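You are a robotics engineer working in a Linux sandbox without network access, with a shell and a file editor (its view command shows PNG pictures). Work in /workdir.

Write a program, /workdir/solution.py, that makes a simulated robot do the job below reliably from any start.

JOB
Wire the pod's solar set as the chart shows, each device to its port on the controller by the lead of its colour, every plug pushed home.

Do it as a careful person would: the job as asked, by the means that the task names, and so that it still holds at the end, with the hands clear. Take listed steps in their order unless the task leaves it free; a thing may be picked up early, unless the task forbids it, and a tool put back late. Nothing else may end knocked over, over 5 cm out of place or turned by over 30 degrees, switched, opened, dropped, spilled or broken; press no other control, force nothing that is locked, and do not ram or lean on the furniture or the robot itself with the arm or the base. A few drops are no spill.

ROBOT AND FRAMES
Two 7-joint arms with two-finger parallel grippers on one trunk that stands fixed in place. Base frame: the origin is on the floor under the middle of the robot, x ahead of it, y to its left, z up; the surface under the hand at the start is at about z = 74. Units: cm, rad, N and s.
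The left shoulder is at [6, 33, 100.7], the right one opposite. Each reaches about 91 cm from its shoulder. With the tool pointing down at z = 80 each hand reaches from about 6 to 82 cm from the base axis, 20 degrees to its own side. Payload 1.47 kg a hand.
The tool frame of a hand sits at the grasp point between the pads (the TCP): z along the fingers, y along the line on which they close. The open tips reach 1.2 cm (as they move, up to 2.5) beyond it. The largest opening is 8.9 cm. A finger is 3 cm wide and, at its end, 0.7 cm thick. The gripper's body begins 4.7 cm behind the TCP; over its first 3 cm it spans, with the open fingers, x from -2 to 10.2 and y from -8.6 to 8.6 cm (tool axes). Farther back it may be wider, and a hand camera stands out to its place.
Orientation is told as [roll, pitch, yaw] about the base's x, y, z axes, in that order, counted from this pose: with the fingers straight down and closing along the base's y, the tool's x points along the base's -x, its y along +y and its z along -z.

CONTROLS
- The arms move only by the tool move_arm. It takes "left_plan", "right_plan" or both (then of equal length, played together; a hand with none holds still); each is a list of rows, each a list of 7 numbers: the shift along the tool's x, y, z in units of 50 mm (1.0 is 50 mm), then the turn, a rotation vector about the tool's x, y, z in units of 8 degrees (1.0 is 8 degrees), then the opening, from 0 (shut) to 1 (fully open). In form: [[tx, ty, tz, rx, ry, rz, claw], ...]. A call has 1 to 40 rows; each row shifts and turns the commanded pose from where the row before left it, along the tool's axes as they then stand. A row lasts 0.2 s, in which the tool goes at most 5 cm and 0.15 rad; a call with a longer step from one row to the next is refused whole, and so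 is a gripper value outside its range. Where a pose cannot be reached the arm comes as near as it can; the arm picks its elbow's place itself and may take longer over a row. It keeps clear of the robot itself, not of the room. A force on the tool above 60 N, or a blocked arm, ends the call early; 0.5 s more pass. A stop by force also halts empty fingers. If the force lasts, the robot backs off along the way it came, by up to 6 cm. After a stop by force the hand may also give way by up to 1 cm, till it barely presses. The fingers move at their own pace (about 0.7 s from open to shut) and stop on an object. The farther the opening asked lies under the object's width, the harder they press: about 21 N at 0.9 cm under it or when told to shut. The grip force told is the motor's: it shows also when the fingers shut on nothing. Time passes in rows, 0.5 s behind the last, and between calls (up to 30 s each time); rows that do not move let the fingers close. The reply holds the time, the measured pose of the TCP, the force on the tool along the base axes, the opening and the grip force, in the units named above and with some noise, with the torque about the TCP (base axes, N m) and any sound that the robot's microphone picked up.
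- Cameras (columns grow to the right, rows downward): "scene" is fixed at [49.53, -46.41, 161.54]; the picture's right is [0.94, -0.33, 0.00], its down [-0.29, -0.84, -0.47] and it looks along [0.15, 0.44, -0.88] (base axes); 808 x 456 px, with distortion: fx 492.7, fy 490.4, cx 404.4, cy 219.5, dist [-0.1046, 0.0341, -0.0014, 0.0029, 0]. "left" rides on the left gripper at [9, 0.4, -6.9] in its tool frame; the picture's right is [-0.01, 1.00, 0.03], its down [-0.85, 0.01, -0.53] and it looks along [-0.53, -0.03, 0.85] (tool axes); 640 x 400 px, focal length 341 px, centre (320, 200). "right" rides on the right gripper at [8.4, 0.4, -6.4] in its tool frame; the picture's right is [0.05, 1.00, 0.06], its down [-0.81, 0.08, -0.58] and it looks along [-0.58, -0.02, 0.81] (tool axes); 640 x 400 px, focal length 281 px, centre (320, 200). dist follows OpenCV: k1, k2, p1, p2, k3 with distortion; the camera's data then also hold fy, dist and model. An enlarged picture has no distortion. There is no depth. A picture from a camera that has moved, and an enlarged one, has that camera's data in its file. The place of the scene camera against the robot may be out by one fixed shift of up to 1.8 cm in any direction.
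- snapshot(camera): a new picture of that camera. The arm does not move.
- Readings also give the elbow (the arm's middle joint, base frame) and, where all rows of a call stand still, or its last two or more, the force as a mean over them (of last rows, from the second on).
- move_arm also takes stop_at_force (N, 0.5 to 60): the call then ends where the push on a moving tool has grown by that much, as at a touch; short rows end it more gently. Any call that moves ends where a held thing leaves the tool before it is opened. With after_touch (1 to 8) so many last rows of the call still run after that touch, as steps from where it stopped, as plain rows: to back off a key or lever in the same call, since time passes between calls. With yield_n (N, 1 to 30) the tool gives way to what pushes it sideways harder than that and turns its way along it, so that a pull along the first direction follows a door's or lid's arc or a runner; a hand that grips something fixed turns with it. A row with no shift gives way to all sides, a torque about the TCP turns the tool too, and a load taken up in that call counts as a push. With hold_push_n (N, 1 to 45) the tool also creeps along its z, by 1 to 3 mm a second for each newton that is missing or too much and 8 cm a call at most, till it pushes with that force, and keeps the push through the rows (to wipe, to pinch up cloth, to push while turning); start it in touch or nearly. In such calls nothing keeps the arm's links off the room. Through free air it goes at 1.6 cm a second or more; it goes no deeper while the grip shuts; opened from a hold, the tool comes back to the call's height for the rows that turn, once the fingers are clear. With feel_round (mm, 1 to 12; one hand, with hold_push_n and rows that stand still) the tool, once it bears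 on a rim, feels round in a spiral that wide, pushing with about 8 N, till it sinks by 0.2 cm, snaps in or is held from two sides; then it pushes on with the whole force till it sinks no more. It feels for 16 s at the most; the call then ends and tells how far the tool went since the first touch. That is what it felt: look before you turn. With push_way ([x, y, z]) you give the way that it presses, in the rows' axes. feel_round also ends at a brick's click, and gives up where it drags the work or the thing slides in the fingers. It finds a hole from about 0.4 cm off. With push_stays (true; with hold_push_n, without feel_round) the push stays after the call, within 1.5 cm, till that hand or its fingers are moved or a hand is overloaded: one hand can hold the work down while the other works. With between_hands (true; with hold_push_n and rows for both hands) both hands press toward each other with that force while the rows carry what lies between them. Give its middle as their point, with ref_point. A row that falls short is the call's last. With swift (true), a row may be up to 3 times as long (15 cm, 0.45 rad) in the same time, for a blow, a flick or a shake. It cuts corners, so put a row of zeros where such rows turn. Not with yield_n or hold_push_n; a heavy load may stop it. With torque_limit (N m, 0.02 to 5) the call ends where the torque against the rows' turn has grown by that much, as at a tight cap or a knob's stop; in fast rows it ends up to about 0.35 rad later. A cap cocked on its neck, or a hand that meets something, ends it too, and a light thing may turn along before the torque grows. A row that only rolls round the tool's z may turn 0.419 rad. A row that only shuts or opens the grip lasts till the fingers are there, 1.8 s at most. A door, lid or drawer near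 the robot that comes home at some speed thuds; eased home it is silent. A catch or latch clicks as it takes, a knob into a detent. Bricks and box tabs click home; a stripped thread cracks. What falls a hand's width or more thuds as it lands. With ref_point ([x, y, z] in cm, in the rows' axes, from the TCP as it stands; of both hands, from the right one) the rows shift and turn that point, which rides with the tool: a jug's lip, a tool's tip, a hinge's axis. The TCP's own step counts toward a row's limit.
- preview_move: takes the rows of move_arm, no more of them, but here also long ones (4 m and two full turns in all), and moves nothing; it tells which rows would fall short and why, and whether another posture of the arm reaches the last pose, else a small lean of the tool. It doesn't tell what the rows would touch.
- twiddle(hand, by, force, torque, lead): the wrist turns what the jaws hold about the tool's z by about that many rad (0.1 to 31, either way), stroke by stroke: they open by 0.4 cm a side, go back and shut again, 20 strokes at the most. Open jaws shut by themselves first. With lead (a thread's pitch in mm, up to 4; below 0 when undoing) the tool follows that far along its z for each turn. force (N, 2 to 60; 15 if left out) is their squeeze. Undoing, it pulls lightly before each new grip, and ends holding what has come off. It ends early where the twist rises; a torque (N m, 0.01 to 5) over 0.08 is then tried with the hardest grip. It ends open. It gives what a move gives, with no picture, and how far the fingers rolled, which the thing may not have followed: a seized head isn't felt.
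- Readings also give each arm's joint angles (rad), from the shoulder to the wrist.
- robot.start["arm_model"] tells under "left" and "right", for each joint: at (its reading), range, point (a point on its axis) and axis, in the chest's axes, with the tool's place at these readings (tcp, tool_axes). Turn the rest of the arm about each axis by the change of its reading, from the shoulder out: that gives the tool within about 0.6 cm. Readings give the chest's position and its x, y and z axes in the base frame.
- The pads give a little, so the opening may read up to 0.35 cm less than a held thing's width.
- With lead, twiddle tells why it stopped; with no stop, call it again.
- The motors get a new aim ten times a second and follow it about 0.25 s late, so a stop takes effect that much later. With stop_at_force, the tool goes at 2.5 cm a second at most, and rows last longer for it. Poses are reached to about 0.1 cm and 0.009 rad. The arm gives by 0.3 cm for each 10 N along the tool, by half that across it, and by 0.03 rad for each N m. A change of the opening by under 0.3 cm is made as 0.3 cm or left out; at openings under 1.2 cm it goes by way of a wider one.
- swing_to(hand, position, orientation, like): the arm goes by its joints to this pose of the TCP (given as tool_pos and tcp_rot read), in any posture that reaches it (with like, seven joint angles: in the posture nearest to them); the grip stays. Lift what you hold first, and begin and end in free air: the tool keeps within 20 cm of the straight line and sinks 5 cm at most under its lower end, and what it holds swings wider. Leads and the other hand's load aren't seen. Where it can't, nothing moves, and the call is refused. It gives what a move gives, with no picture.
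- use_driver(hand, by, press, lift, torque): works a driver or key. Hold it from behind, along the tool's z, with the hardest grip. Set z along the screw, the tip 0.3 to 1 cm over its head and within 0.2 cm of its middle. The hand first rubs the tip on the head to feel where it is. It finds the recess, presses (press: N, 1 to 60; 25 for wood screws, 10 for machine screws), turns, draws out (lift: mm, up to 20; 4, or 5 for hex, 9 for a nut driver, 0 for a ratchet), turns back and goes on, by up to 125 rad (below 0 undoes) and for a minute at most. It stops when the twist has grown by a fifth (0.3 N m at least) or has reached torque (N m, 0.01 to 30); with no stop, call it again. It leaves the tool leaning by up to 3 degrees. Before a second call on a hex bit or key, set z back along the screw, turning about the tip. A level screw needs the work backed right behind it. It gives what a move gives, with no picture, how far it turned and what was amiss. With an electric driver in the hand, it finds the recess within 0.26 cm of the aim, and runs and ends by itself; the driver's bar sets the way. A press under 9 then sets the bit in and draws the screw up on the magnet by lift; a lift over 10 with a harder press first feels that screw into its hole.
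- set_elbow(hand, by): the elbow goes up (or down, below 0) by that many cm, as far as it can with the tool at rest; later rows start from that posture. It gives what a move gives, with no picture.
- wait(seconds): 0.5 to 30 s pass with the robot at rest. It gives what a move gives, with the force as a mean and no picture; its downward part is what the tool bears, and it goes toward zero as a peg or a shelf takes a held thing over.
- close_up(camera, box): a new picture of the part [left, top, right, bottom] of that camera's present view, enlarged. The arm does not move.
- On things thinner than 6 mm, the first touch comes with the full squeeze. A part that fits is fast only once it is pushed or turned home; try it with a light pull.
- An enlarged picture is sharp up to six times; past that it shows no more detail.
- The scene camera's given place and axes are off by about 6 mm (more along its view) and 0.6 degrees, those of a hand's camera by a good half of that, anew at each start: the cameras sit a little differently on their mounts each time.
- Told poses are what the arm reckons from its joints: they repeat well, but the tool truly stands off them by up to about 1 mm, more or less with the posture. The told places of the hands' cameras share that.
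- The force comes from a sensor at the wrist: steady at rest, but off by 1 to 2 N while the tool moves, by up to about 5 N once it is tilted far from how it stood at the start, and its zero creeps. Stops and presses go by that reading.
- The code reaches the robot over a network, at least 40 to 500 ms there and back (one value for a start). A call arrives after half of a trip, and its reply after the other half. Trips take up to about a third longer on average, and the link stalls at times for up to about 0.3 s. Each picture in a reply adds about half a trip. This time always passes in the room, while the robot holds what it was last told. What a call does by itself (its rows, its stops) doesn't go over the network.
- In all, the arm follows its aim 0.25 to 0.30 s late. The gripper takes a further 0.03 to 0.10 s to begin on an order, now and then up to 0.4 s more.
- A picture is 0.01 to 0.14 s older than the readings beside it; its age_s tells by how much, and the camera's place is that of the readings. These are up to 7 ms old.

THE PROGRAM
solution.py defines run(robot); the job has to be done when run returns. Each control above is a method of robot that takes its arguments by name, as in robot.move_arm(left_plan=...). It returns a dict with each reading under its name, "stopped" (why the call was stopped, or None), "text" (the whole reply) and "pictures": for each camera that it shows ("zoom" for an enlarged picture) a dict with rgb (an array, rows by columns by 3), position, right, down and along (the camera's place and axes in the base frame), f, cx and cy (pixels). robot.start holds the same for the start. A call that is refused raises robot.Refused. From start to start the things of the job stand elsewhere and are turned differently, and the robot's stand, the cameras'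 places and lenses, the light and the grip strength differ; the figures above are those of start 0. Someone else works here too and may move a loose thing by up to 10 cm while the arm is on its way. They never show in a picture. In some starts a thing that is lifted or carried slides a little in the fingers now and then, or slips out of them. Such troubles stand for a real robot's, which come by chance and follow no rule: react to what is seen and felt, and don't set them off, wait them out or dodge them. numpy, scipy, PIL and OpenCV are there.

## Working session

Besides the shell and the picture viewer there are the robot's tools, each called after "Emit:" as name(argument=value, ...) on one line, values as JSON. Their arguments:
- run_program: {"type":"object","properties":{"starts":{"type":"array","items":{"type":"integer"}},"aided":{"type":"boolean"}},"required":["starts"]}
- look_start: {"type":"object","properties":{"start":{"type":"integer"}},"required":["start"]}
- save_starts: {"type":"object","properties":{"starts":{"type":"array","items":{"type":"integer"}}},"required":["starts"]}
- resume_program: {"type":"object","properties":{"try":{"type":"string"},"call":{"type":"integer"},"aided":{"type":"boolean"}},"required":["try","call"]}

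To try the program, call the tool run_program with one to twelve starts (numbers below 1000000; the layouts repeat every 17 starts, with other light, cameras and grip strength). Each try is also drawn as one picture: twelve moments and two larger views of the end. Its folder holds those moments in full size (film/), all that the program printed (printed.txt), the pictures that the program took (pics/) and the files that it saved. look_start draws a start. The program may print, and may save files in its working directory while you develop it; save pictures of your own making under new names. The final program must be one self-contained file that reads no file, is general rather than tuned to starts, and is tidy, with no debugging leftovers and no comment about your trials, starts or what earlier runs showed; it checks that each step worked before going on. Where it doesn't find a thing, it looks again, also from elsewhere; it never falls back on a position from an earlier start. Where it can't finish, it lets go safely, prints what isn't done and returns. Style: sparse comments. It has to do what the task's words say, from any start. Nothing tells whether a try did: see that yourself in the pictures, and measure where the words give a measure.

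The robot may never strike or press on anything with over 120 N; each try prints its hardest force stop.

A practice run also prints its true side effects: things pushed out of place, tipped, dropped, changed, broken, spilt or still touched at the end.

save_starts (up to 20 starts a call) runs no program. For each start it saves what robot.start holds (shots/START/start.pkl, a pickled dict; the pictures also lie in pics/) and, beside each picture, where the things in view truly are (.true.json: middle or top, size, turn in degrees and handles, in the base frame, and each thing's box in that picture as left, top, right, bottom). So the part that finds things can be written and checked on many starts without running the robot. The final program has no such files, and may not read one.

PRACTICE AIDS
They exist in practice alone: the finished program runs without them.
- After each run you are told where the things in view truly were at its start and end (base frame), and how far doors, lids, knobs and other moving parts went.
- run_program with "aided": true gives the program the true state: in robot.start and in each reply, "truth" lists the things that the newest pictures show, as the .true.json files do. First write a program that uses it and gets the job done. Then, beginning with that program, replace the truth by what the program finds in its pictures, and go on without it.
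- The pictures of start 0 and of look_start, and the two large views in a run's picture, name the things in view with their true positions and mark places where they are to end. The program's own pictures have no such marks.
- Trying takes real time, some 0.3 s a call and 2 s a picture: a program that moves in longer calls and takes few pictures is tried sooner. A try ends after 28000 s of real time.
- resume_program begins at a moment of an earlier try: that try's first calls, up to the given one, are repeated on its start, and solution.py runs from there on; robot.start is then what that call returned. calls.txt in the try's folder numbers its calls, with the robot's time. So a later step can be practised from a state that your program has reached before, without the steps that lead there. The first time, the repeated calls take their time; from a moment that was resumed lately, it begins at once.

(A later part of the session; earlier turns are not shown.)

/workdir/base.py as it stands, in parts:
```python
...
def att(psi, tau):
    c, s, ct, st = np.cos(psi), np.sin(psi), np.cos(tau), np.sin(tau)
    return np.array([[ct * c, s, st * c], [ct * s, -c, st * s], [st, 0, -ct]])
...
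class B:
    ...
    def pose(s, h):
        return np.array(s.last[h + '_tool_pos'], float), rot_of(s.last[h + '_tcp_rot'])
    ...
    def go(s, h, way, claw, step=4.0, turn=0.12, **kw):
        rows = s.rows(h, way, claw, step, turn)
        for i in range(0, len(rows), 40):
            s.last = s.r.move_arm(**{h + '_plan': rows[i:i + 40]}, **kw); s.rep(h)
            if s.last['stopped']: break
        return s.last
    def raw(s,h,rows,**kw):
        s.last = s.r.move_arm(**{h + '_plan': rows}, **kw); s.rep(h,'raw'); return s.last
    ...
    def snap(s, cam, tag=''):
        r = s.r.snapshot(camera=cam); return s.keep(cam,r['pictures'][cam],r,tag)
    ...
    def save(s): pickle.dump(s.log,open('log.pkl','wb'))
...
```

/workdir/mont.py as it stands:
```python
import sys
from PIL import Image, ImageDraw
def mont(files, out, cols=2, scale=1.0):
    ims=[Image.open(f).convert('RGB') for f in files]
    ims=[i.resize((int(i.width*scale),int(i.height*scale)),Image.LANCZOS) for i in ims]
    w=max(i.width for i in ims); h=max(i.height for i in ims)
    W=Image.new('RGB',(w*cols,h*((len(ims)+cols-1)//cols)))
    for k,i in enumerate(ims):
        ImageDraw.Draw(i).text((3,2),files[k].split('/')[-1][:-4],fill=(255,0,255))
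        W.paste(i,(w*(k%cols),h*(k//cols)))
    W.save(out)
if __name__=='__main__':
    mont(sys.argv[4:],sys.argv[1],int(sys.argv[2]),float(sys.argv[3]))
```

Emit:
run_program(starts=[0,1,3,5,11,13,15,16], aided=true)

```text
start 0: the program ran to its end; ended at 20 s after 9 calls; force stops 0; side effects: none; picture: runs/003_start0/film.png
truly, at the start (base frame, cm): yellow lead middle [49.8, -6.1, 74.4]; yellow plug middle [54.3, 17.3, 74.7], turned 169.0 degrees; yellow plug middle [45.8, -29.6, 74.7], turned -10.0 degrees; red lead middle [63.0, 15.0, 74.3]; red plug middle [66.8, 37.5, 74.7], turned -17.0 degrees; red plug middle [64.3, -7.9, 74.7], turned 175.0 degrees; purple lead middle [49.8, 1.7, 74.4]; purple plug middle [54.6, 24.9, 74.7], turned -22.0 degrees; purple plug middle [48.6, -22.0, 74.7], turned -176.0 degrees; blue lead middle [59.0, -10.2, 74.3]; blue plug middle [64.8, 13.0, 74.7], turned -125.0 degrees; blue plug middle [53.3, -33.4, 74.7], turned 129.0 degrees; green lead middle [58.4, 12.2, 74.3]; green plug middle [61.7, 35.9, 74.7], turned 16.0 degrees; green plug middle [55.6, -11.6, 74.7], turned -3.0 degrees; water bottle middle [41.4, -46.5, 84.0], turned -101.0 degrees
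truly, at the end (base frame, cm): yellow lead middle [49.8, -6.1, 74.4]; yellow plug middle [54.3, 17.3, 74.7], turned 169.0 degrees; yellow plug middle [45.8, -29.6, 74.7], turned -10.0 degrees; red lead middle [63.0, 15.0, 74.3]; red plug middle [66.8, 37.5, 74.7], turned -17.0 degrees; red plug middle [64.3, -7.9, 74.7], turned 175.0 degrees; purple lead middle [49.8, 1.7, 74.4]; purple plug middle [54.6, 24.9, 74.7], turned -22.0 degrees; purple plug middle [48.6, -22.0, 74.7], turned -176.0 degrees; blue lead middle [59.0, -10.2, 74.3]; blue plug middle [64.8, 13.0, 74.7], turned -125.0 degrees; blue plug middle [53.3, -33.4, 74.7], turned 129.0 degrees; green lead middle [58.4, 12.2, 74.3]; green plug middle [61.7, 35.9, 74.7], turned 16.0 degrees; green plug middle [55.6, -11.6, 74.7], turned -3.0 degrees; water bottle middle [41.4, -46.5, 84.0], turned -101.0 degrees
 left [41.92, 21.99, 103.03] [ 0.14 31.51] F [0.9, 0.0, 0.5] w 0.0 16.9 stop None t 6.6 q [ 0.12 -0.76  0.23  2.69 -0.03  0.68  0.35] wrist [ 22.95  24.52 120.35]
 right [41.96, -21.97, 103.04] [-0.21 31.57] F [0.0, 0.7, -0.4] w 0.0 11.8 stop None t 13.9 q [ 0.2  -0.75  0.16  2.69 -0.11  0.68  0.42] wrist [ 23.12 -25.05 120.4 ]
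 left [56.05, 18.06, 100.98] [-0.06 31.46] F [0.7, -0.1, 0.3] w 0.0 17.0 stop None t 16.5 q [-0.05 -0.18  0.36  2.31 -0.21  0.48  0.49] wrist [ 37.4   21.74 118.48]
 right [55.99, -17.96, 100.89] [-0.09 31.4 ] F [0.1, 0.2, -0.6] w 0.0 11.8 stop None t 19.0 q [ 0.05 -0.17  0.27  2.3  -0.27  0.49  0.53] wrist [ 37.56 -21.87 118.55]

start 1: the program ran to its end; ended at 17 s after 9 calls; force stops 0; side effects: none; picture: runs/003_start1/film.png
truly, at the start (base frame, cm): yellow lead middle [49.7, -8.5, 73.4]; yellow plug middle [48.7, 14.2, 73.7], turned 164.0 degrees; yellow plug middle [46.5, -31.2, 73.7], turned -16.0 degrees; red lead middle [59.9, 18.1, 73.4]; red plug middle [54.0, 41.0, 73.7], turned 13.0 degrees; red plug middle [62.4, -5.5, 73.7], turned -169.0 degrees; purple lead middle [45.6, 1.5, 73.3]; purple plug middle [44.1, 25.0, 73.7], turned 16.0 degrees; purple plug middle [43.7, -21.7, 73.7], turned -13.0 degrees; blue lead middle [58.4, -6.3, 73.4]; blue plug middle [57.3, 15.0, 73.7], turned -45.0 degrees; blue plug middle [60.0, -27.5, 73.7], turned -49.0 degrees; green lead middle [51.1, 13.1, 73.3]; green plug middle [49.1, 35.0, 73.7], turned -40.0 degrees; green plug middle [55.4, -9.9, 73.7], turned -177.0 degrees
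truly, at the end (base frame, cm): yellow lead middle [49.7, -8.5, 73.4]; yellow plug middle [48.7, 14.2, 73.7], turned 164.0 degrees; yellow plug middle [46.5, -31.2, 73.7], turned -16.0 degrees; red lead middle [59.9, 18.1, 73.4]; red plug middle [54.0, 41.0, 73.7], turned 13.0 degrees; red plug middle [62.4, -5.5, 73.7], turned -169.0 degrees; purple lead middle [45.6, 1.5, 73.3]; purple plug middle [44.1, 25.0, 73.7], turned 16.0 degrees; purple plug middle [43.7, -21.7, 73.7], turned -13.0 degrees; blue lead middle [58.4, -6.3, 73.4]; blue plug middle [57.3, 15.0, 73.7], turned -45.0 degrees; blue plug middle [60.0, -27.5, 73.7], turned -49.0 degrees; green lead middle [51.1, 13.1, 73.3]; green plug middle [49.1, 35.0, 73.7], turned -40.0 degrees; green plug middle [55.4, -9.9, 73.7], turned -177.0 degrees; wiring chart middle [93.1, -4.8, 86.8], turned -87.0 degrees
 left [41.96, 22.01, 102.93] [-0.03 31.57] F [-0.3, 0.0, 0.0] w 0.0 22.3 stop None t 6.4 q [ 0.07 -0.77  0.28  2.69  0.03  0.67  0.31] wrist [ 22.91  24.3  120.2 ]
 right [41.98, -22.06, 102.95] [-0.12 31.8 ] F [0.6, 0.2, -0.2] w 0.0 23.3 stop None t 13.4 q [ 0.03 -0.78  0.32  2.69  0.09  0.67  0.26] wrist [ 22.75 -24.09 120.04]
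 left [56.05, 18.01, 101.02] [ 0.12 31.4 ] F [-0.7, 0.0, 0.0] w 0.0 22.6 stop None t 15.0 q [-0.13 -0.18  0.45  2.3  -0.19  0.49  0.47] wrist [ 37.41  21.55 118.52]
 right [56.02, -17.93, 100.95] [ 0.09 31.28] F [0.3, 0.2, 0.4] w 0.0 22.4 stop None t 16.6 q [-0.21 -0.19  0.53  2.3  -0.16  0.49  0.45] wrist [ 37.4  -21.32 118.49]

start 3: the program ran to its end; ended at 18 s after 9 calls; force stops 0; side effects: none; picture: runs/003_start3/film.png
truly, at the start (base frame, cm): yellow lead middle [41.4, -10.8, 73.6]; yellow plug middle [54.7, 8.4, 73.9], turned -54.0 degrees; red lead middle [63.0, 5.7, 73.5]; red plug middle [63.3, 29.7, 73.8], turned 40.0 degrees; red plug middle [63.5, -18.2, 74.1], turned 23.0 degrees; purple lead middle [49.4, -1.1, 73.6]; purple plug middle [51.6, 19.9, 73.8], turned -41.0 degrees; purple plug middle [46.4, -22.6, 73.8], turned 148.0 degrees; blue lead middle [62.7, -22.7, 73.5]; blue plug middle [55.9, -1.1, 73.8], turned 41.0 degrees; blue plug middle [63.1, -46.6, 73.8], turned 178.0 degrees; green lead middle [52.5, -7.3, 73.7]; green plug middle [54.6, 15.6, 73.8], turned 155.0 degrees; green plug middle [57.4, -30.5, 73.8], turned 16.0 degrees; baked bean tin middle [37.8, -50.9, 78.6], turned 50.0 degrees; parts bin middle [68.9, -63.0, 79.9], turned -91.0 degrees
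truly, at the end (base frame, cm): yellow lead middle [41.4, -10.8, 73.6]; yellow plug middle [54.7, 8.4, 73.9], turned -54.0 degrees; yellow plug middle [40.4, -31.4, 73.8], turned -127.0 degrees; red lead middle [63.0, 5.7, 73.5]; red plug middle [63.3, 29.7, 73.8], turned 40.0 degrees; red plug middle [63.5, -18.2, 74.1], turned 23.0 degrees; purple lead middle [49.4, -1.1, 73.6]; purple plug middle [51.6, 19.9, 73.8], turned -41.0 degrees; purple plug middle [46.4, -22.6, 73.8], turned 148.0 degrees; blue lead middle [62.7, -22.7, 73.5]; blue plug middle [55.9, -1.1, 73.8], turned 41.0 degrees; blue plug middle [63.1, -46.6, 73.8], turned 178.0 degrees; green lead middle [52.5, -7.3, 73.7]; green plug middle [54.6, 15.6, 73.8], turned 155.0 degrees; green plug middle [57.4, -30.5, 73.8], turned 16.0 degrees; chutney jar middle [88.6, 15.1, 77.9], turned -179.0 degrees
 left [42.0, 22.0, 103.0] [-0.04 31.57] F [-1.2, -1.0, -0.8] w 0.0 20.5 stop None t 6.7 q [ 0.   -0.79  0.34  2.69  0.13  0.68  0.23] wrist [ 22.74  23.84 120.13]
 right [41.96, -21.92, 102.96] [-0.32 31.4 ] F [0.0, 0.2, 0.0] w 0.0 21.4 stop None t 13.7 q [ 0.51 -0.74 -0.11  2.67 -0.43  0.74  0.66] wrist [ 23.96 -26.53 120.92]
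 left [56.01, 18.03, 100.95] [-0.04 31.4 ] F [-0.9, -0.8, -1.2] w 0.0 20.7 stop None t 15.5 q [-0.26 -0.2   0.57  2.31 -0.14  0.48  0.43] wrist [ 37.28  21.28 118.42]
 right [56.01, -17.95, 100.96] [-0.09 31.4 ] F [0.0, 0.1, 0.0] w 0.0 20.9 stop None t 17.3 q [ 0.49 -0.16 -0.16  2.29 -0.4   0.52  0.63] wrist [ 37.88 -22.39 118.86]

start 5: the program ran to its end; ended at 19 s after 9 calls; force stops 0; side effects: none; picture: runs/003_start5/film.png
truly, at the start (base frame, cm): yellow lead middle [48.5, 2.3, 74.1]; yellow plug middle [40.2, 23.9, 74.4], turned -157.0 degrees; yellow plug middle [46.2, -19.4, 74.4], turned -38.0 degrees; red lead middle [57.7, 18.6, 74.0]; red plug middle [52.0, 40.9, 74.4], turned 12.0 degrees; red plug middle [60.4, -5.1, 74.4], turned -172.0 degrees; purple lead middle [46.1, 23.8, 74.1]; purple plug middle [49.8, 47.2, 74.4], turned 3.0 degrees; purple plug middle [41.5, 0.5, 74.4], turned 178.0 degrees; blue lead middle [54.5, -5.6, 74.1]; blue plug middle [56.0, 18.0, 74.4], turned -8.0 degrees; blue plug middle [48.1, -27.5, 74.4], turned 141.0 degrees; green lead middle [56.7, 3.5, 74.0]; green plug middle [52.1, 24.8, 74.4], turned 11.0 degrees; green plug middle [59.0, -19.5, 74.4], turned -157.0 degrees; tea caddy middle [37.2, -47.7, 80.7], turned -164.0 degrees
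truly, at the end (base frame, cm): yellow lead middle [48.5, 2.3, 74.1]; yellow plug middle [40.2, 23.9, 74.4], turned -157.0 degrees; yellow plug middle [46.2, -19.4, 74.4], turned -38.0 degrees; red lead middle [57.7, 18.6, 74.0]; red plug middle [52.0, 40.9, 74.4], turned 12.0 degrees; red plug middle [60.4, -5.1, 74.4], turned -172.0 degrees; purple lead middle [46.1, 23.8, 74.1]; purple plug middle [49.8, 47.2, 74.4], turned 3.0 degrees; purple plug middle [41.5, 0.5, 74.4], turned 178.0 degrees; blue lead middle [54.5, -5.6, 74.1]; blue plug middle [56.0, 18.0, 74.4], turned -8.0 degrees; blue plug middle [48.1, -27.5, 74.4], turned 141.0 degrees; green lead middle [56.7, 3.5, 74.0]; green plug middle [52.1, 24.8, 74.4], turned 11.0 degrees; green plug middle [59.0, -19.5, 74.4], turned -157.0 degrees; parts bin middle [59.4, -47.0, 79.9], turned -75.0 degrees
 left [41.99, 22.01, 102.99] [ 0.09 31.86] F [-0.2, 0.1, 0.2] w 0.0 22.8 stop None t 6.6 q [ 0.45 -0.74 -0.07  2.68 -0.38  0.71  0.62] wrist [ 23.72  26.42 120.67]
 right [42.01, -22.04, 103.0] [-0.03 31.57] F [0.0, -0.7, -0.7] w 0.0 23.3 stop None t 13.9 q [-0.07 -0.81  0.41  2.69  0.22  0.69  0.17] wrist [ 22.67 -23.3  120.09]
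 left [55.94, 18.01, 100.96] [ 0.18 31.05] F [-0.7, -0.1, 0.3] w 0.0 22.2 stop None t 16.0 q [ 0.41 -0.16 -0.08  2.29 -0.38  0.53  0.61] wrist [ 37.88  22.27 118.91]
 right [56.01, -18.0, 100.97] [ 0.09 31.4 ] F [-0.2, -0.4, -1.1] w 0.0 22.3 stop None t 18.2 q [-0.38 -0.21  0.69  2.31 -0.07  0.48  0.39] wrist [ 37.16 -20.91 118.37]

start 11: the program ran to its end; ended at 18 s after 9 calls; force stops 0; side effects: none; picture: runs/003_start11/film.png
truly, at the start (base frame, cm): yellow lead middle [53.2, -13.8, 74.1]; yellow plug middle [47.9, 8.0, 74.3], turned -5.0 degrees; yellow plug middle [60.4, -35.5, 74.3], turned -179.0 degrees; red lead middle [61.0, 5.1, 74.0]; red plug middle [57.1, 28.7, 74.3], turned 23.0 degrees; red plug middle [64.9, -18.5, 74.3], turned 22.0 degrees; purple lead middle [53.1, -3.9, 74.0]; purple plug middle [49.1, 18.1, 74.3], turned -134.0 degrees; purple plug middle [48.9, -27.2, 74.3], turned -18.0 degrees; blue lead middle [63.7, -19.6, 74.0]; blue plug middle [60.3, 3.6, 74.3], turned 5.0 degrees; blue plug middle [61.9, -41.5, 74.3], turned -36.0 degrees; green lead middle [54.9, -10.7, 74.1]; green plug middle [57.9, 12.8, 74.3], turned 176.0 degrees; green plug middle [55.7, -33.3, 74.3], turned 18.0 degrees; baked bean tin middle [49.1, -55.1, 79.1], turned -88.0 degrees
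truly, at the end (base frame, cm): yellow lead middle [53.2, -13.8, 74.1]; yellow plug middle [47.9, 8.0, 74.3], turned -5.0 degrees; yellow plug middle [60.4, -35.5, 74.3], turned -179.0 degrees; red lead middle [61.0, 5.1, 74.0]; red plug middle [57.1, 28.7, 74.3], turned 23.0 degrees; red plug middle [64.9, -18.5, 74.3], turned 22.0 degrees; purple lead middle [53.1, -3.9, 74.0]; purple plug middle [49.1, 18.1, 74.3], turned -134.0 degrees; purple plug middle [48.9, -27.2, 74.3], turned -18.0 degrees; blue lead middle [63.7, -19.6, 74.0]; blue plug middle [60.3, 3.6, 74.3], turned 5.0 degrees; blue plug middle [61.9, -41.5, 74.3], turned -36.0 degrees; green lead middle [54.9, -10.7, 74.1]; green plug middle [57.9, 12.8, 74.3], turned 176.0 degrees; green plug middle [55.7, -33.3, 74.3], turned 18.0 degrees; chutney jar middle [91.4, 24.9, 78.4], turned 111.0 degrees
 left [42.02, 22.04, 103.04] [-0.09 31.4 ] F [-0.2, -0.2, 0.1] w 0.0 19.1 stop None t 6.5 q [ 0.24 -0.74  0.12  2.68 -0.15  0.68  0.45] wrist [ 23.27  25.33 120.54]
 right [41.98, -22.05, 103.01] [-0.03 31.57] F [-1.0, -0.3, 0.6] w 0.0 18.3 stop None t 13.5 q [ 0.4  -0.74 -0.02  2.68 -0.32  0.7   0.57] wrist [ 23.61 -26.24 120.7 ]
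 left [56.02, 18.0, 101.04] [ 0.02 31.4 ] F [-0.2, 0.1, 0.1] w 0.0 18.7 stop None t 15.5 q [ 0.12 -0.17  0.2   2.3  -0.28  0.5   0.54] wrist [ 37.59  21.95 118.71]
 right [55.96, -17.94, 100.87] [ 0.   31.17] F [-0.8, -0.1, 0.2] w 0.0 19.0 stop None t 17.4 q [ 0.34 -0.16 -0.01  2.29 -0.36  0.52  0.6 ] wrist [ 37.78 -22.15 118.73]

start 13: the program ran to its end; ended at 20 s after 9 calls; force stops 0; side effects: none; picture: runs/003_start13/film.png
truly, at the start (base frame, cm): yellow lead middle [60.0, -14.7, 74.7]; yellow plug middle [68.5, 7.3, 75.0], turned -21.0 degrees; yellow plug middle [60.0, -36.1, 75.0], turned -142.0 degrees; red lead middle [66.4, -6.5, 74.6]; red plug middle [67.2, 17.4, 75.0], turned 6.0 degrees; red plug middle [65.7, -30.5, 75.0], turned 9.0 degrees; purple lead middle [59.9, 1.5, 74.7]; purple plug middle [62.9, 24.5, 75.0], turned 147.0 degrees; purple plug middle [47.8, -16.6, 75.0], turned -60.0 degrees; blue lead middle [66.7, -28.0, 74.6]; blue plug middle [68.1, -4.1, 75.0], turned 159.0 degrees; blue plug middle [65.2, -51.9, 75.0], turned 45.0 degrees; green lead middle [56.7, -5.5, 74.6]; green plug middle [55.3, 18.1, 75.0], turned 27.0 degrees; green plug middle [52.9, -28.7, 75.0], turned -17.0 degrees; tea caddy middle [53.5, 46.0, 81.3], turned -173.0 degrees
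truly, at the end (base frame, cm): yellow lead middle [60.0, -14.7, 74.7]; yellow plug middle [68.5, 7.3, 75.0], turned -21.0 degrees; yellow plug middle [60.0, -36.1, 75.0], turned -142.0 degrees; red lead middle [66.4, -6.5, 74.6]; red plug middle [67.2, 17.4, 75.0], turned 6.0 degrees; red plug middle [65.7, -30.5, 75.0], turned 9.0 degrees; purple lead middle [59.9, 1.5, 74.7]; purple plug middle [62.9, 24.5, 75.0], turned 147.0 degrees; purple plug middle [47.8, -16.6, 75.0], turned -60.0 degrees; blue lead middle [66.7, -28.0, 74.6]; blue plug middle [68.1, -4.1, 75.0], turned 159.0 degrees; blue plug middle [65.2, -51.9, 75.0], turned 45.0 degrees; green lead middle [56.7, -5.5, 74.6]; green plug middle [55.3, 18.1, 75.0], turned 27.0 degrees; green plug middle [52.9, -28.7, 75.0], turned -17.0 degrees; tea caddy middle [53.5, 46.0, 81.3], turned -173.0 degrees
 left [41.97, 21.99, 102.95] [ 0.09 31.51] F [-0.3, 0.4, -0.3] w 0.0 22.3 stop None t 6.9 q [-0.11 -0.81  0.44  2.68  0.26  0.69  0.14] wrist [ 22.65  23.02 120.05]
 right [41.97, -22.06, 102.99] [ 0.1  31.51] F [0.1, 0.2, 0.4] w 0.0 22.4 stop None t 14.0 q [ 0.19 -0.75  0.17  2.69 -0.09  0.68  0.4 ] wrist [ 23.1  -25.07 120.37]
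 left [56.06, 17.95, 101.06] [ 0.03 31.28] F [-0.6, 0.5, -0.3] w 0.0 22.4 stop None t 16.4 q [-0.43 -0.22  0.74  2.3  -0.04  0.48  0.37] wrist [ 37.19  20.74 118.47]
 right [56.04, -18.04, 100.97] [-0.33 31.51] F [0.2, 0.2, 0.1] w 0.0 22.1 stop None t 18.7 q [ 0.03 -0.17  0.29  2.3  -0.27  0.5   0.54] wrist [ 37.53 -21.8  118.59]

start 15: the program ran to its end; ended at 17 s after 9 calls; force stops 0; side effects: none; picture: runs/003_start15/film.png
truly, at the start (base frame, cm): yellow lead middle [54.0, -16.9, 75.0]; yellow plug middle [51.9, 6.8, 75.3], turned -2.0 degrees; yellow plug middle [60.9, -39.5, 75.3], turned -155.0 degrees; red lead middle [59.0, -0.9, 75.0]; red plug middle [54.5, 22.4, 75.3], turned -168.0 degrees; red plug middle [61.3, -24.7, 75.3], turned 173.0 degrees; purple lead middle [41.8, -10.1, 75.0]; purple plug middle [48.3, 11.6, 75.3], turned -15.0 degrees; purple plug middle [46.5, -32.3, 75.3], turned 157.0 degrees; blue lead middle [51.4, -18.5, 75.0]; blue plug middle [49.2, 5.3, 75.3], turned 164.0 degrees; blue plug middle [53.6, -42.4, 75.3], turned 51.0 degrees; green lead middle [50.9, -16.2, 75.1]; green plug middle [56.0, 7.0, 75.3], turned 159.0 degrees; green plug middle [47.6, -39.8, 75.3], turned -13.0 degrees
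truly, at the end (base frame, cm): yellow lead middle [54.0, -16.9, 75.0]; yellow plug middle [51.9, 6.8, 75.3], turned -2.0 degrees; yellow plug middle [60.9, -39.5, 75.3], turned -155.0 degrees; red lead middle [59.0, -0.9, 75.0]; red plug middle [54.5, 22.4, 75.3], turned -168.0 degrees; red plug middle [61.3, -24.7, 75.3], turned 173.0 degrees; purple lead middle [41.8, -10.1, 75.0]; purple plug middle [48.3, 11.6, 75.3], turned -15.0 degrees; purple plug middle [46.5, -32.3, 75.3], turned 157.0 degrees; blue lead middle [51.4, -18.5, 75.0]; blue plug middle [49.2, 5.3, 75.3], turned 164.0 degrees; blue plug middle [53.6, -42.4, 75.3], turned 51.0 degrees; green lead middle [50.9, -16.2, 75.1]; green plug middle [56.0, 7.0, 75.3], turned 159.0 degrees; green plug middle [47.6, -39.8, 75.3], turned -13.0 degrees; poncho box middle [49.1, 43.2, 83.7], turned -170.0 degrees
 left [42.0, 22.03, 103.05] [ 0.23 31.8 ] F [-0.1, 0.8, -1.8] w 0.0 22.8 stop None t 7.0 q [-0.13 -0.82  0.46  2.68  0.28  0.69  0.12] wrist [ 22.59  22.94 120.05]
 right [41.98, -22.03, 102.95] [ 0.09 31.68] F [-0.2, 2.0, 2.1] w 0.0 23.1 stop None t 13.9 q [ 0.25 -0.75  0.12  2.69 -0.17  0.68  0.46] wrist [ 23.18 -25.4  120.37]
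 left [56.02, 18.01, 100.93] [ 0.03 31.23] F [-0.3, 1.0, -1.4] w 0.0 22.2 stop None t 15.6 q [-0.46 -0.23  0.77  2.3  -0.03  0.48  0.36] wrist [ 37.15  20.65 118.37]
 right [56.05, -17.91, 101.08] [ 0.04 31.51] F [0.1, 2.2, 2.4] w 0.0 22.4 stop None t 17.1 q [ 0.13 -0.17  0.19  2.3  -0.29  0.5   0.55] wrist [ 37.64 -21.9  118.71]

start 16: the program ran to its end; ended at 19 s after 9 calls; force stops 0; side effects: none; picture: runs/003_start16/film.png
truly, at the start (base frame, cm): yellow lead middle [43.7, 1.7, 75.1]; yellow plug middle [41.2, 25.6, 75.5], turned 31.0 degrees; yellow plug middle [46.2, -22.1, 75.5], turned 16.0 degrees; red lead middle [54.9, 18.0, 75.1]; red plug middle [58.4, 38.2, 75.5], turned -48.0 degrees; red plug middle [57.4, -4.4, 75.5], turned -12.0 degrees; purple lead middle [48.6, 21.6, 75.1]; purple plug middle [50.1, 45.5, 75.5], turned 173.0 degrees; purple plug middle [47.2, -2.3, 75.5], turned -2.0 degrees; blue lead middle [53.8, -9.3, 75.1]; blue plug middle [55.3, 13.7, 75.5], turned -15.0 degrees; blue plug middle [53.3, -31.2, 75.5], turned -51.0 degrees; green lead middle [47.6, 9.8, 75.5]; green plug middle [43.9, 32.7, 75.5], turned 24.0 degrees; green plug middle [46.9, -13.5, 75.5], turned -160.0 degrees
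truly, at the end (base frame, cm): yellow lead middle [43.7, 1.7, 75.1]; yellow plug middle [41.2, 25.6, 75.5], turned 31.0 degrees; yellow plug middle [46.2, -22.1, 75.5], turned 16.0 degrees; red lead middle [54.9, 18.0, 75.1]; red plug middle [58.4, 38.2, 75.5], turned -48.0 degrees; red plug middle [57.4, -4.4, 75.5], turned -12.0 degrees; purple lead middle [48.6, 21.6, 75.1]; purple plug middle [50.1, 45.5, 75.5], turned 173.0 degrees; purple plug middle [47.2, -2.3, 75.5], turned -2.0 degrees; blue lead middle [53.8, -9.3, 75.1]; blue plug middle [55.3, 13.7, 75.5], turned -15.0 degrees; blue plug middle [53.3, -31.2, 75.5], turned -51.0 degrees; green lead middle [47.6, 9.8, 75.5]; green plug middle [43.9, 32.7, 75.5], turned 24.0 degrees; green plug middle [46.9, -13.5, 75.5], turned -160.0 degrees; wiring chart middle [94.0, -11.1, 88.2], turned -90.0 degrees
 left [42.01, 22.0, 102.98] [-0.15 31.63] F [-0.1, -0.3, 0.0] w 0.0 23.2 stop None t 6.3 q [ 0.26 -0.74  0.11  2.69 -0.17  0.68  0.46] wrist [ 23.26  25.44 120.44]
 right [41.93, -22.05, 102.95] [-0.15 31.57] F [0.3, 0.0, 0.0] w 0.0 22.0 stop None t 13.4 q [ 0.19 -0.75  0.17  2.69 -0.1   0.68  0.41] wrist [ 23.09 -25.06 120.32]
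 left [56.08, 17.99, 100.94] [-0.21 31.4 ] F [-0.3, 0.0, 0.0] w 0.0 22.1 stop None t 15.6 q [ 0.14 -0.16  0.18  2.3  -0.29  0.5   0.54] wrist [ 37.68  22.01 118.61]
 right [56.05, -18.07, 101.01] [ 0.15 31.51] F [0.4, -0.1, 0.0] w 0.0 22.5 stop None t 17.9 q [ 0.04 -0.17  0.27  2.3  -0.26  0.49  0.52] wrist [ 37.54 -21.96 118.54]
```

```bash
cd /workdir; ls runs/003_start0 runs/003_start0/pics | tr '\n' ' '; F=""; for s in 3 11 13 15; do F="$F $(ls runs/003_start$s/pics/*left.png | tail -1) $(ls runs/003_start$s/pics/*right.png | tail -1)"; done; python3 mont.py v/a.png 2 1 $F
```

```text
runs/003_start0: calls.txt film film.png log.pkl pics printed.txt solution.py  runs/003_start0/pics: 000_left.json 000_left.png 000_right.json 000_right.png 000_scene.json 000_scene.png 003_left.json 003_left.png 006_right.json 006_right.png 008_left.json 008_left.png 011_right.json 011_right.png 012_scene.json 012_scene.png 
```

View /workdir/v/a.png

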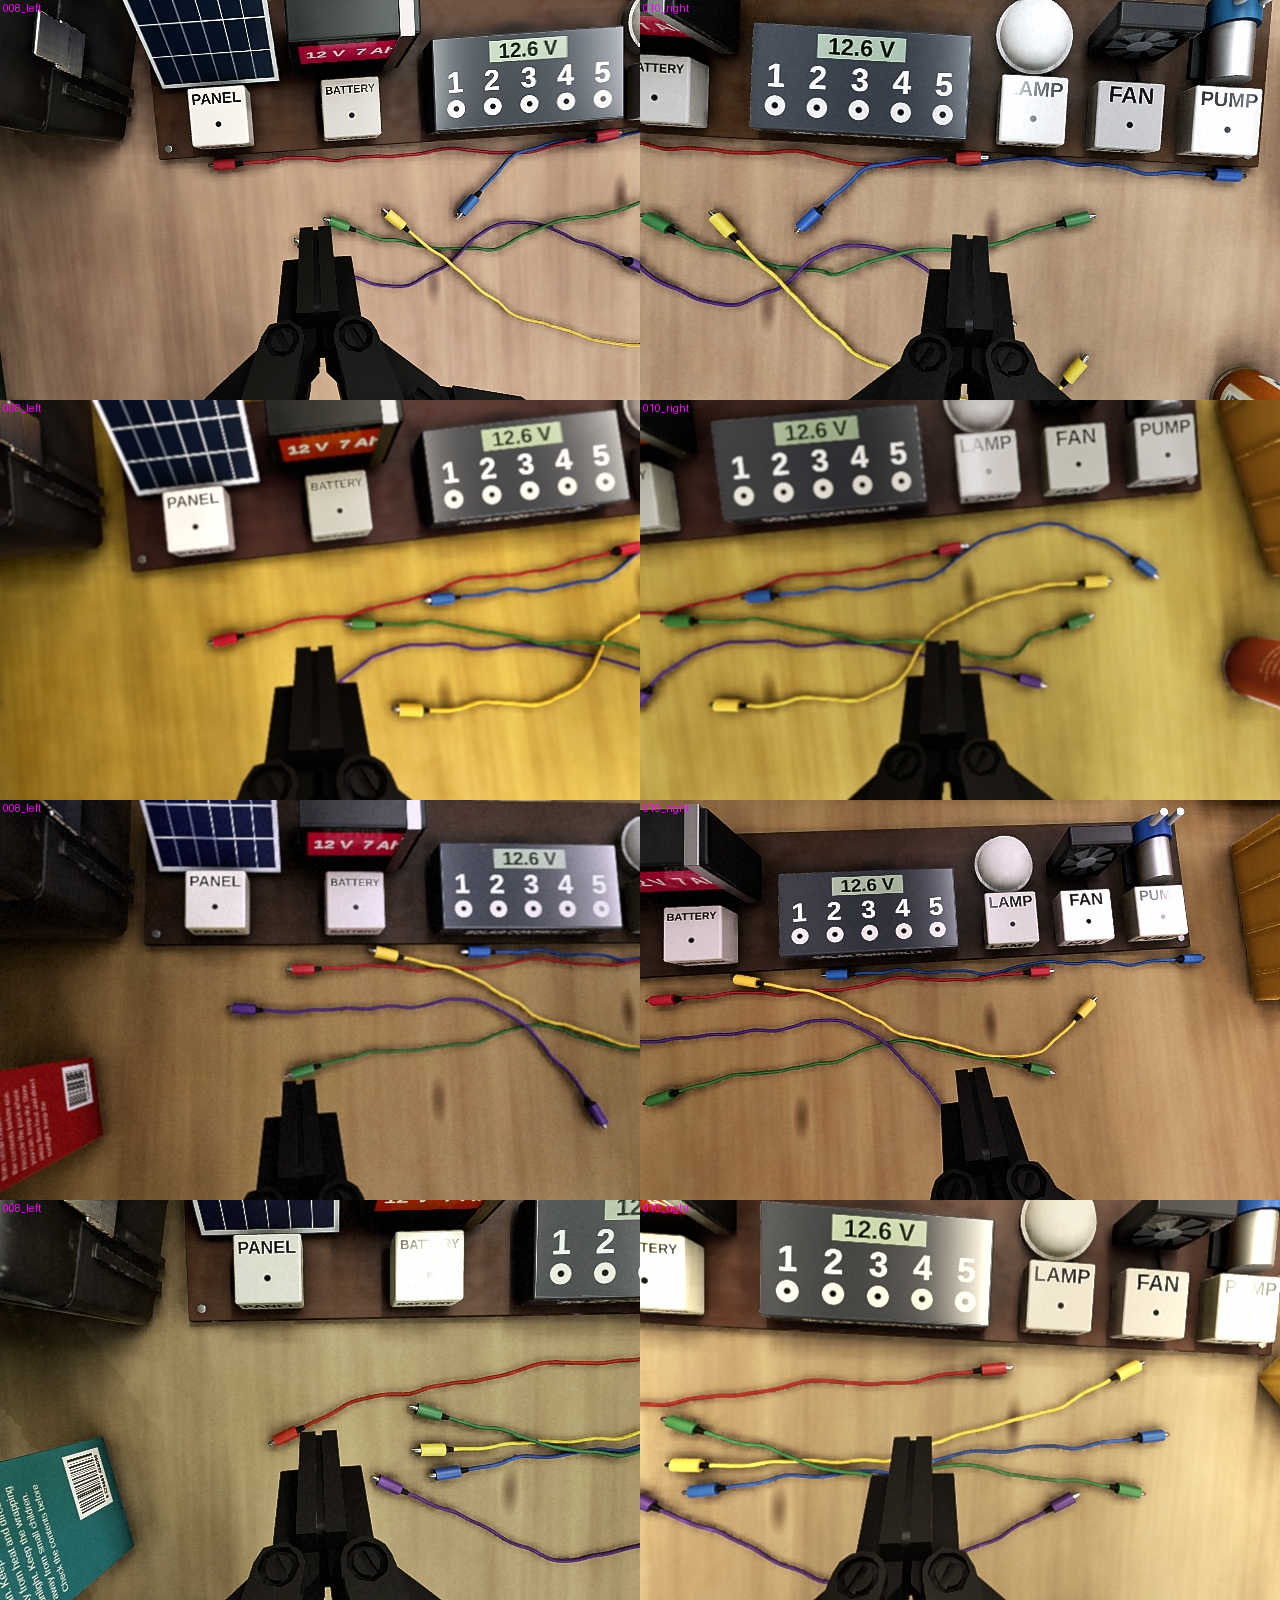

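```bash
cd /workdir; mkdir -p src; cat > src/a_view.py <<'EOF'
import cv2
import numpy as np
from scipy import ndimage
from scipy.optimize import least_squares
from scipy.spatial.transform import Rotation as Rot

UP = np.array([0.0, 0.0, 1.0])
SIDE = {"left": 1, "right": -1}


def unit(v):
    return v / np.linalg.norm(v)


def wrap(a):
    return (a + np.pi) % (2 * np.pi) - np.pi


def heading(a):
    return np.array([np.cos(a), np.sin(a), 0.0])


def bearing(v):
    return np.arctan2(v[1], v[0])


class View:
    """A picture with its camera; fix is the shift and turn that corrects the told mount."""

    def __init__(self, pic, fix=np.zeros(6)):
        self.pic = pic
        self.rgb = np.ascontiguousarray(pic["rgb"])
        axes = np.array([pic["right"], pic["down"], pic["along"]], float)
        self.eye = np.array(pic["position"], float) + fix[:3] @ axes
        self.axes = Rot.from_rotvec(fix[3:]).as_matrix() @ axes
        self.f = pic["f"]
        self.M = np.array([[self.f, 0, pic["cx"]], [0, pic.get("fy", self.f), pic["cy"]], [0, 0, 1]]) @ self.axes
        self.size = np.array(self.rgb.shape[1::-1])

    def project(self, points):
        h = (np.asarray(points) - self.eye) @ self.M.T
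        return h[..., :2] / np.maximum(h[..., 2:], 1e-3)

    def sees(self, points, margin=0):
        u = self.project(points)
        return np.all((u >= margin) & (u <= self.size - 1 - margin), -1)

    def ray(self, u):
        return unit(np.linalg.solve(self.M, [u[0], u[1], 1.0]))

    def on_level(self, u, z):
        d = self.ray(u)
        return self.eye + d * (z - self.eye[2]) / d[2]

    def flatten(self, grid, image=None):
        """The picture as it would lie on the grid's plane, and where it has content."""
        H = self.M @ np.column_stack([grid.ex, grid.ey, grid.origin - self.eye])
        image = self.rgb if image is None else image
        out = cv2.warpPerspective(image, H, grid.shape[::-1], flags=cv2.INTER_LINEAR | cv2.WARP_INVERSE_MAP,
                                  borderMode=cv2.BORDER_REPLICATE)
        return out, self.sees(grid.points())


class Grid:
    """A level raster as seen from above, with the heading `turn` upward; scale in cells per cm."""

    def __init__(self, centre, half_wide, half_deep, scale, turn=0.0):
        self.scale = scale
        self.ex, self.ey = heading(turn - np.pi / 2) / scale, -heading(turn) / scale
        cols, rows = int(half_wide * scale), int(half_deep * scale)
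        self.shape = (2 * rows + 1, 2 * cols + 1)
        self.origin = np.asarray(centre, float) - cols * self.ex - rows * self.ey

    def point(self, col, row):
        return self.origin + np.multiply.outer(col, self.ex) + np.multiply.outer(row, self.ey)

    def points(self):
        return self.point(*np.meshgrid(np.arange(self.shape[1]), np.arange(self.shape[0])))

    def cell(self, points):
        return (np.asarray(points) - self.origin) @ np.column_stack([self.ex, self.ey]) * self.scale ** 2


def grey(rgb):
    return cv2.cvtColor(rgb, cv2.COLOR_RGB2GRAY).astype(np.float32)


def peaks(score, least, apart):
    """Local maxima as (value, column, row), to a fraction of a cell, the highest first."""
    top = (score >= ndimage.maximum_filter(score, apart)) & (score > least)
    top[[0, -1]] = top[:, [0, -1]] = False
    found = []
    for r, c in zip(*np.nonzero(top)):
        shift = [0.5 * (b - a) / max(2 * m - a - b, 1e-9) for a, m, b in (score[r, c - 1:c + 2], score[r - 1:r + 2, c])]
        found.append((float(score[r, c]), c + shift[0], r + shift[1]))
    return sorted(found, reverse=True)


EOF
cat > src/b_board.py <<'EOF'
def socket_scores(view, grid, ringed):
    """How much each cell looks like a socket: a dark hole in white, on the controller within a ring."""
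    image, seen = view.flatten(grid)
    n = int((1.25 if ringed else 0.7) * grid.scale)
    radius = np.hypot(*np.mgrid[-n:n + 1, -n:n + 1]) / grid.scale
    pattern = ((radius > 0.33) & ((radius < 1.0) | (not ringed))).astype(np.float32)
    pattern = cv2.GaussianBlur(pattern, (0, 0), 0.07 * grid.scale)
    image = np.pad(grey(image), n, "edge")
    score = cv2.matchTemplate(image, pattern, cv2.TM_CCOEFF_NORMED)
    return score * ndimage.minimum_filter(seen, 2 * n + 1)


def find_ports(view, z):
    """The controller's five ports from left to right, or None."""
    grid = Grid([68, view.eye[1] / 2, z], 34, 18, 8)
    found = peaks(socket_scores(view, grid, True), 0.5, 15)[:25]
    points = np.array([grid.point(c, r) for _, c, r in found])
    best = (0, None)
    for first in points:
        for last in points:
            span = first - last
            if not 14 < np.linalg.norm(span) < 20 or span[1] < 2 * abs(span[0]):
                continue
            miss = np.linalg.norm(points[:, None] - np.linspace(first, last, 5), axis=2)
            total = sum(found[i][0] for i in miss.argmin(0))
            if miss.min(0).max() < 0.25 and total > max(best[0], 3.3):
                best = (total, points[miss.argmin(0)])
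    return best[1]


def find_hole(view, guess, reach, least=0.8):
    """The middle of the socket's hole near guess, on guess's level, or None."""
    grid = Grid(guess, reach + 0.8, reach + 0.8, 20)
    for _, c, r in peaks(socket_scores(view, grid, False), least, 9):
        if np.linalg.norm(grid.point(c, r) - guess) < reach:
            return grid.point(c, r)
    return None


EOF
cat src/a_view.py src/b_board.py > lib.py; python3 - <<'EOF'
from lib import *
import pickle,glob
np.set_printoptions(precision=2,suppress=True,linewidth=200)
for s in [0,1,3,5,11,13,15,16]:
    for p in pickle.load(open(f'runs/003_start{s}/log.pkl','rb')):
        if p['tag']!='far': continue
        v=View(p); P=find_ports(v,77.5)
        if P is None: print(s,p['cam'],None); continue
        e=(P[0]-P[4])/4; n=np.array([e[1],-e[0],0])
        g=Grid(P[2],45,3,12,bearing(n))
        H=np.array([[*(np.array([e,n])@(g.point(c,r)-P[2])/(e@e)),sc] for sc,c,r in peaks(socket_scores(v,g,False),0.8,9)])
        H=H[np.argsort(H[:,0])]
        print(s,p['cam'],P[2],'%.2f %.1f'%(np.linalg.norm(e),np.degrees(bearing(n))),*[h for h in H if abs(h[0])>2.5], (abs(H[:,0])<2.5).sum())
EOF
```

```text
0 left [69.02 -0.2  77.5 ] 4.19 -4.4 [5.02 0.04 0.98] [8.82 0.06 0.99] 4
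0 right [68.85  0.11 77.5 ] 4.01 -3.9 [-9.16  0.05  0.95] [-6.71  0.02  0.98] [-4.3   0.05  0.98] 5
1 left [66.74  3.73 77.5 ] 4.05 1.2 [-4.23  0.04  0.98] [4.95 0.03 0.95] [8.69 0.04 0.97] 5
1 right [66.93  3.31 77.5 ] 4.11 0.9 [-8.93  0.04  0.98] [-6.57  0.02  0.98] [-4.22  0.04  0.97] 5
3 left [67.92 -6.83 77.5 ] 4.23 -0.2 [4.87 0.02 0.98] [8.55 0.03 0.98] 5
3 right [67.   -7.57 77.5 ] 4.02 0.1 [-8.82  0.03  0.96] [-6.48  0.02  0.95] [-4.17  0.03  0.96] [4.86 0.02 0.95] 5
5 left [64.82  6.97 77.5 ] 4.23 -0.7 [-4.2   0.03  0.97] [4.92 0.03 0.97] [8.63 0.03 0.97] 5
5 right None
11 left [72.21 -5.99 77.5 ] 4.20 3.5 [4.99 0.04 0.98] [8.78 0.05 0.97] 5
11 right [71.41 -5.47 77.5 ] 4.08 3.5 [-9.06  0.05  0.98] [-6.66  0.02  0.97] [-4.28  0.05  0.96] 5
13 left [72.28 -9.97 77.5 ] 4.18 -2.5 [4.99 0.04 0.98] [8.74 0.05 0.97] 5
13 right [73.13 -9.22 77.5 ] 4.23 -2.5 [-9.04  0.05  0.96] [-6.65  0.02  0.99] [-4.28  0.05  0.97] [5.01 0.04 0.98] 5
15 left None
15 right [ 68.48 -12.64  77.5 ] 4.24 -2.9 [-6.62  0.02  0.99] [-4.27  0.05  0.98] 5
16 left [64.55  1.22 77.5 ] 4.36 1.5 [4.9  0.03 0.97] [8.61 0.05 0.97] 5
16 right [64.35  2.61 77.5 ] 4.30 1.4 [-8.83  0.03  0.98] [-6.49  0.01  0.98] [-4.18  0.03  0.97] 5
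```

```bash
cd /workdir; cat src/a_view.py src/b_board.py base.py > solution.py; cat >> solution.py <<'EOF'
def aim(b,h,target,psi,tau,dist,up=0.12):
    p=b.log0[h]; R=att(psi,tau)
    d=unit(p['along']-up*p['down'])
    return (target-R@(p['pos']+d*dist),psi,tau)
def run(robot):
    b = B(robot); b.log0={}
    for h in SIDE:
        P,R=b.pose(h); p=robot.start['pictures'][h]
        b.log0[h]=dict(pos=R.T@(p['position']-P),along=R.T@p['along'],down=R.T@p['down'])
    for h,y in (('left',26),('right',-26)):
        b.go(h, [([45, y, 104], b.psi[h],0),([42, y*1.2, 105], 0, 0.55)], 0.0)
    for h in SIDE:
        s=SIDE[h]
        b.go(h, [([58, 4*s, 101], 0, 0.6)], 0.0)
        P=find_ports(View(b.snap(h,'cal')),77.5); e=unit(P[0]-P[4]); c=P[2]
        for off,psi,tau,dist in ((0,0,1.22,24),(2,1.2,0.1,25),(2,-1.2,0.1,25),(14,0,0.75,24),(28,0,0.75,26),(26,-0.3*s,1.22,24)):
            b.go(h,[aim(b,h,c+e*off*s,psi,tau,dist)],0.0); b.snap(h,'cal')
        b.go(h, [([42, 31*s, 105], 0, 0.55)], 0.0)
    h='right'
    for i in range(3): b.raw(h,[[0,0,0,0,0,0,0]])
    for i in range(4): b.raw(h,[[0,0.01,0,0,0,0,0]])
    for i in range(4): b.raw(h,[[0,0.2*(-1)**i,0,0,0,0,0]])
    b.save(); print('\n'*20)
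EOF
```

```text
(no output)
```

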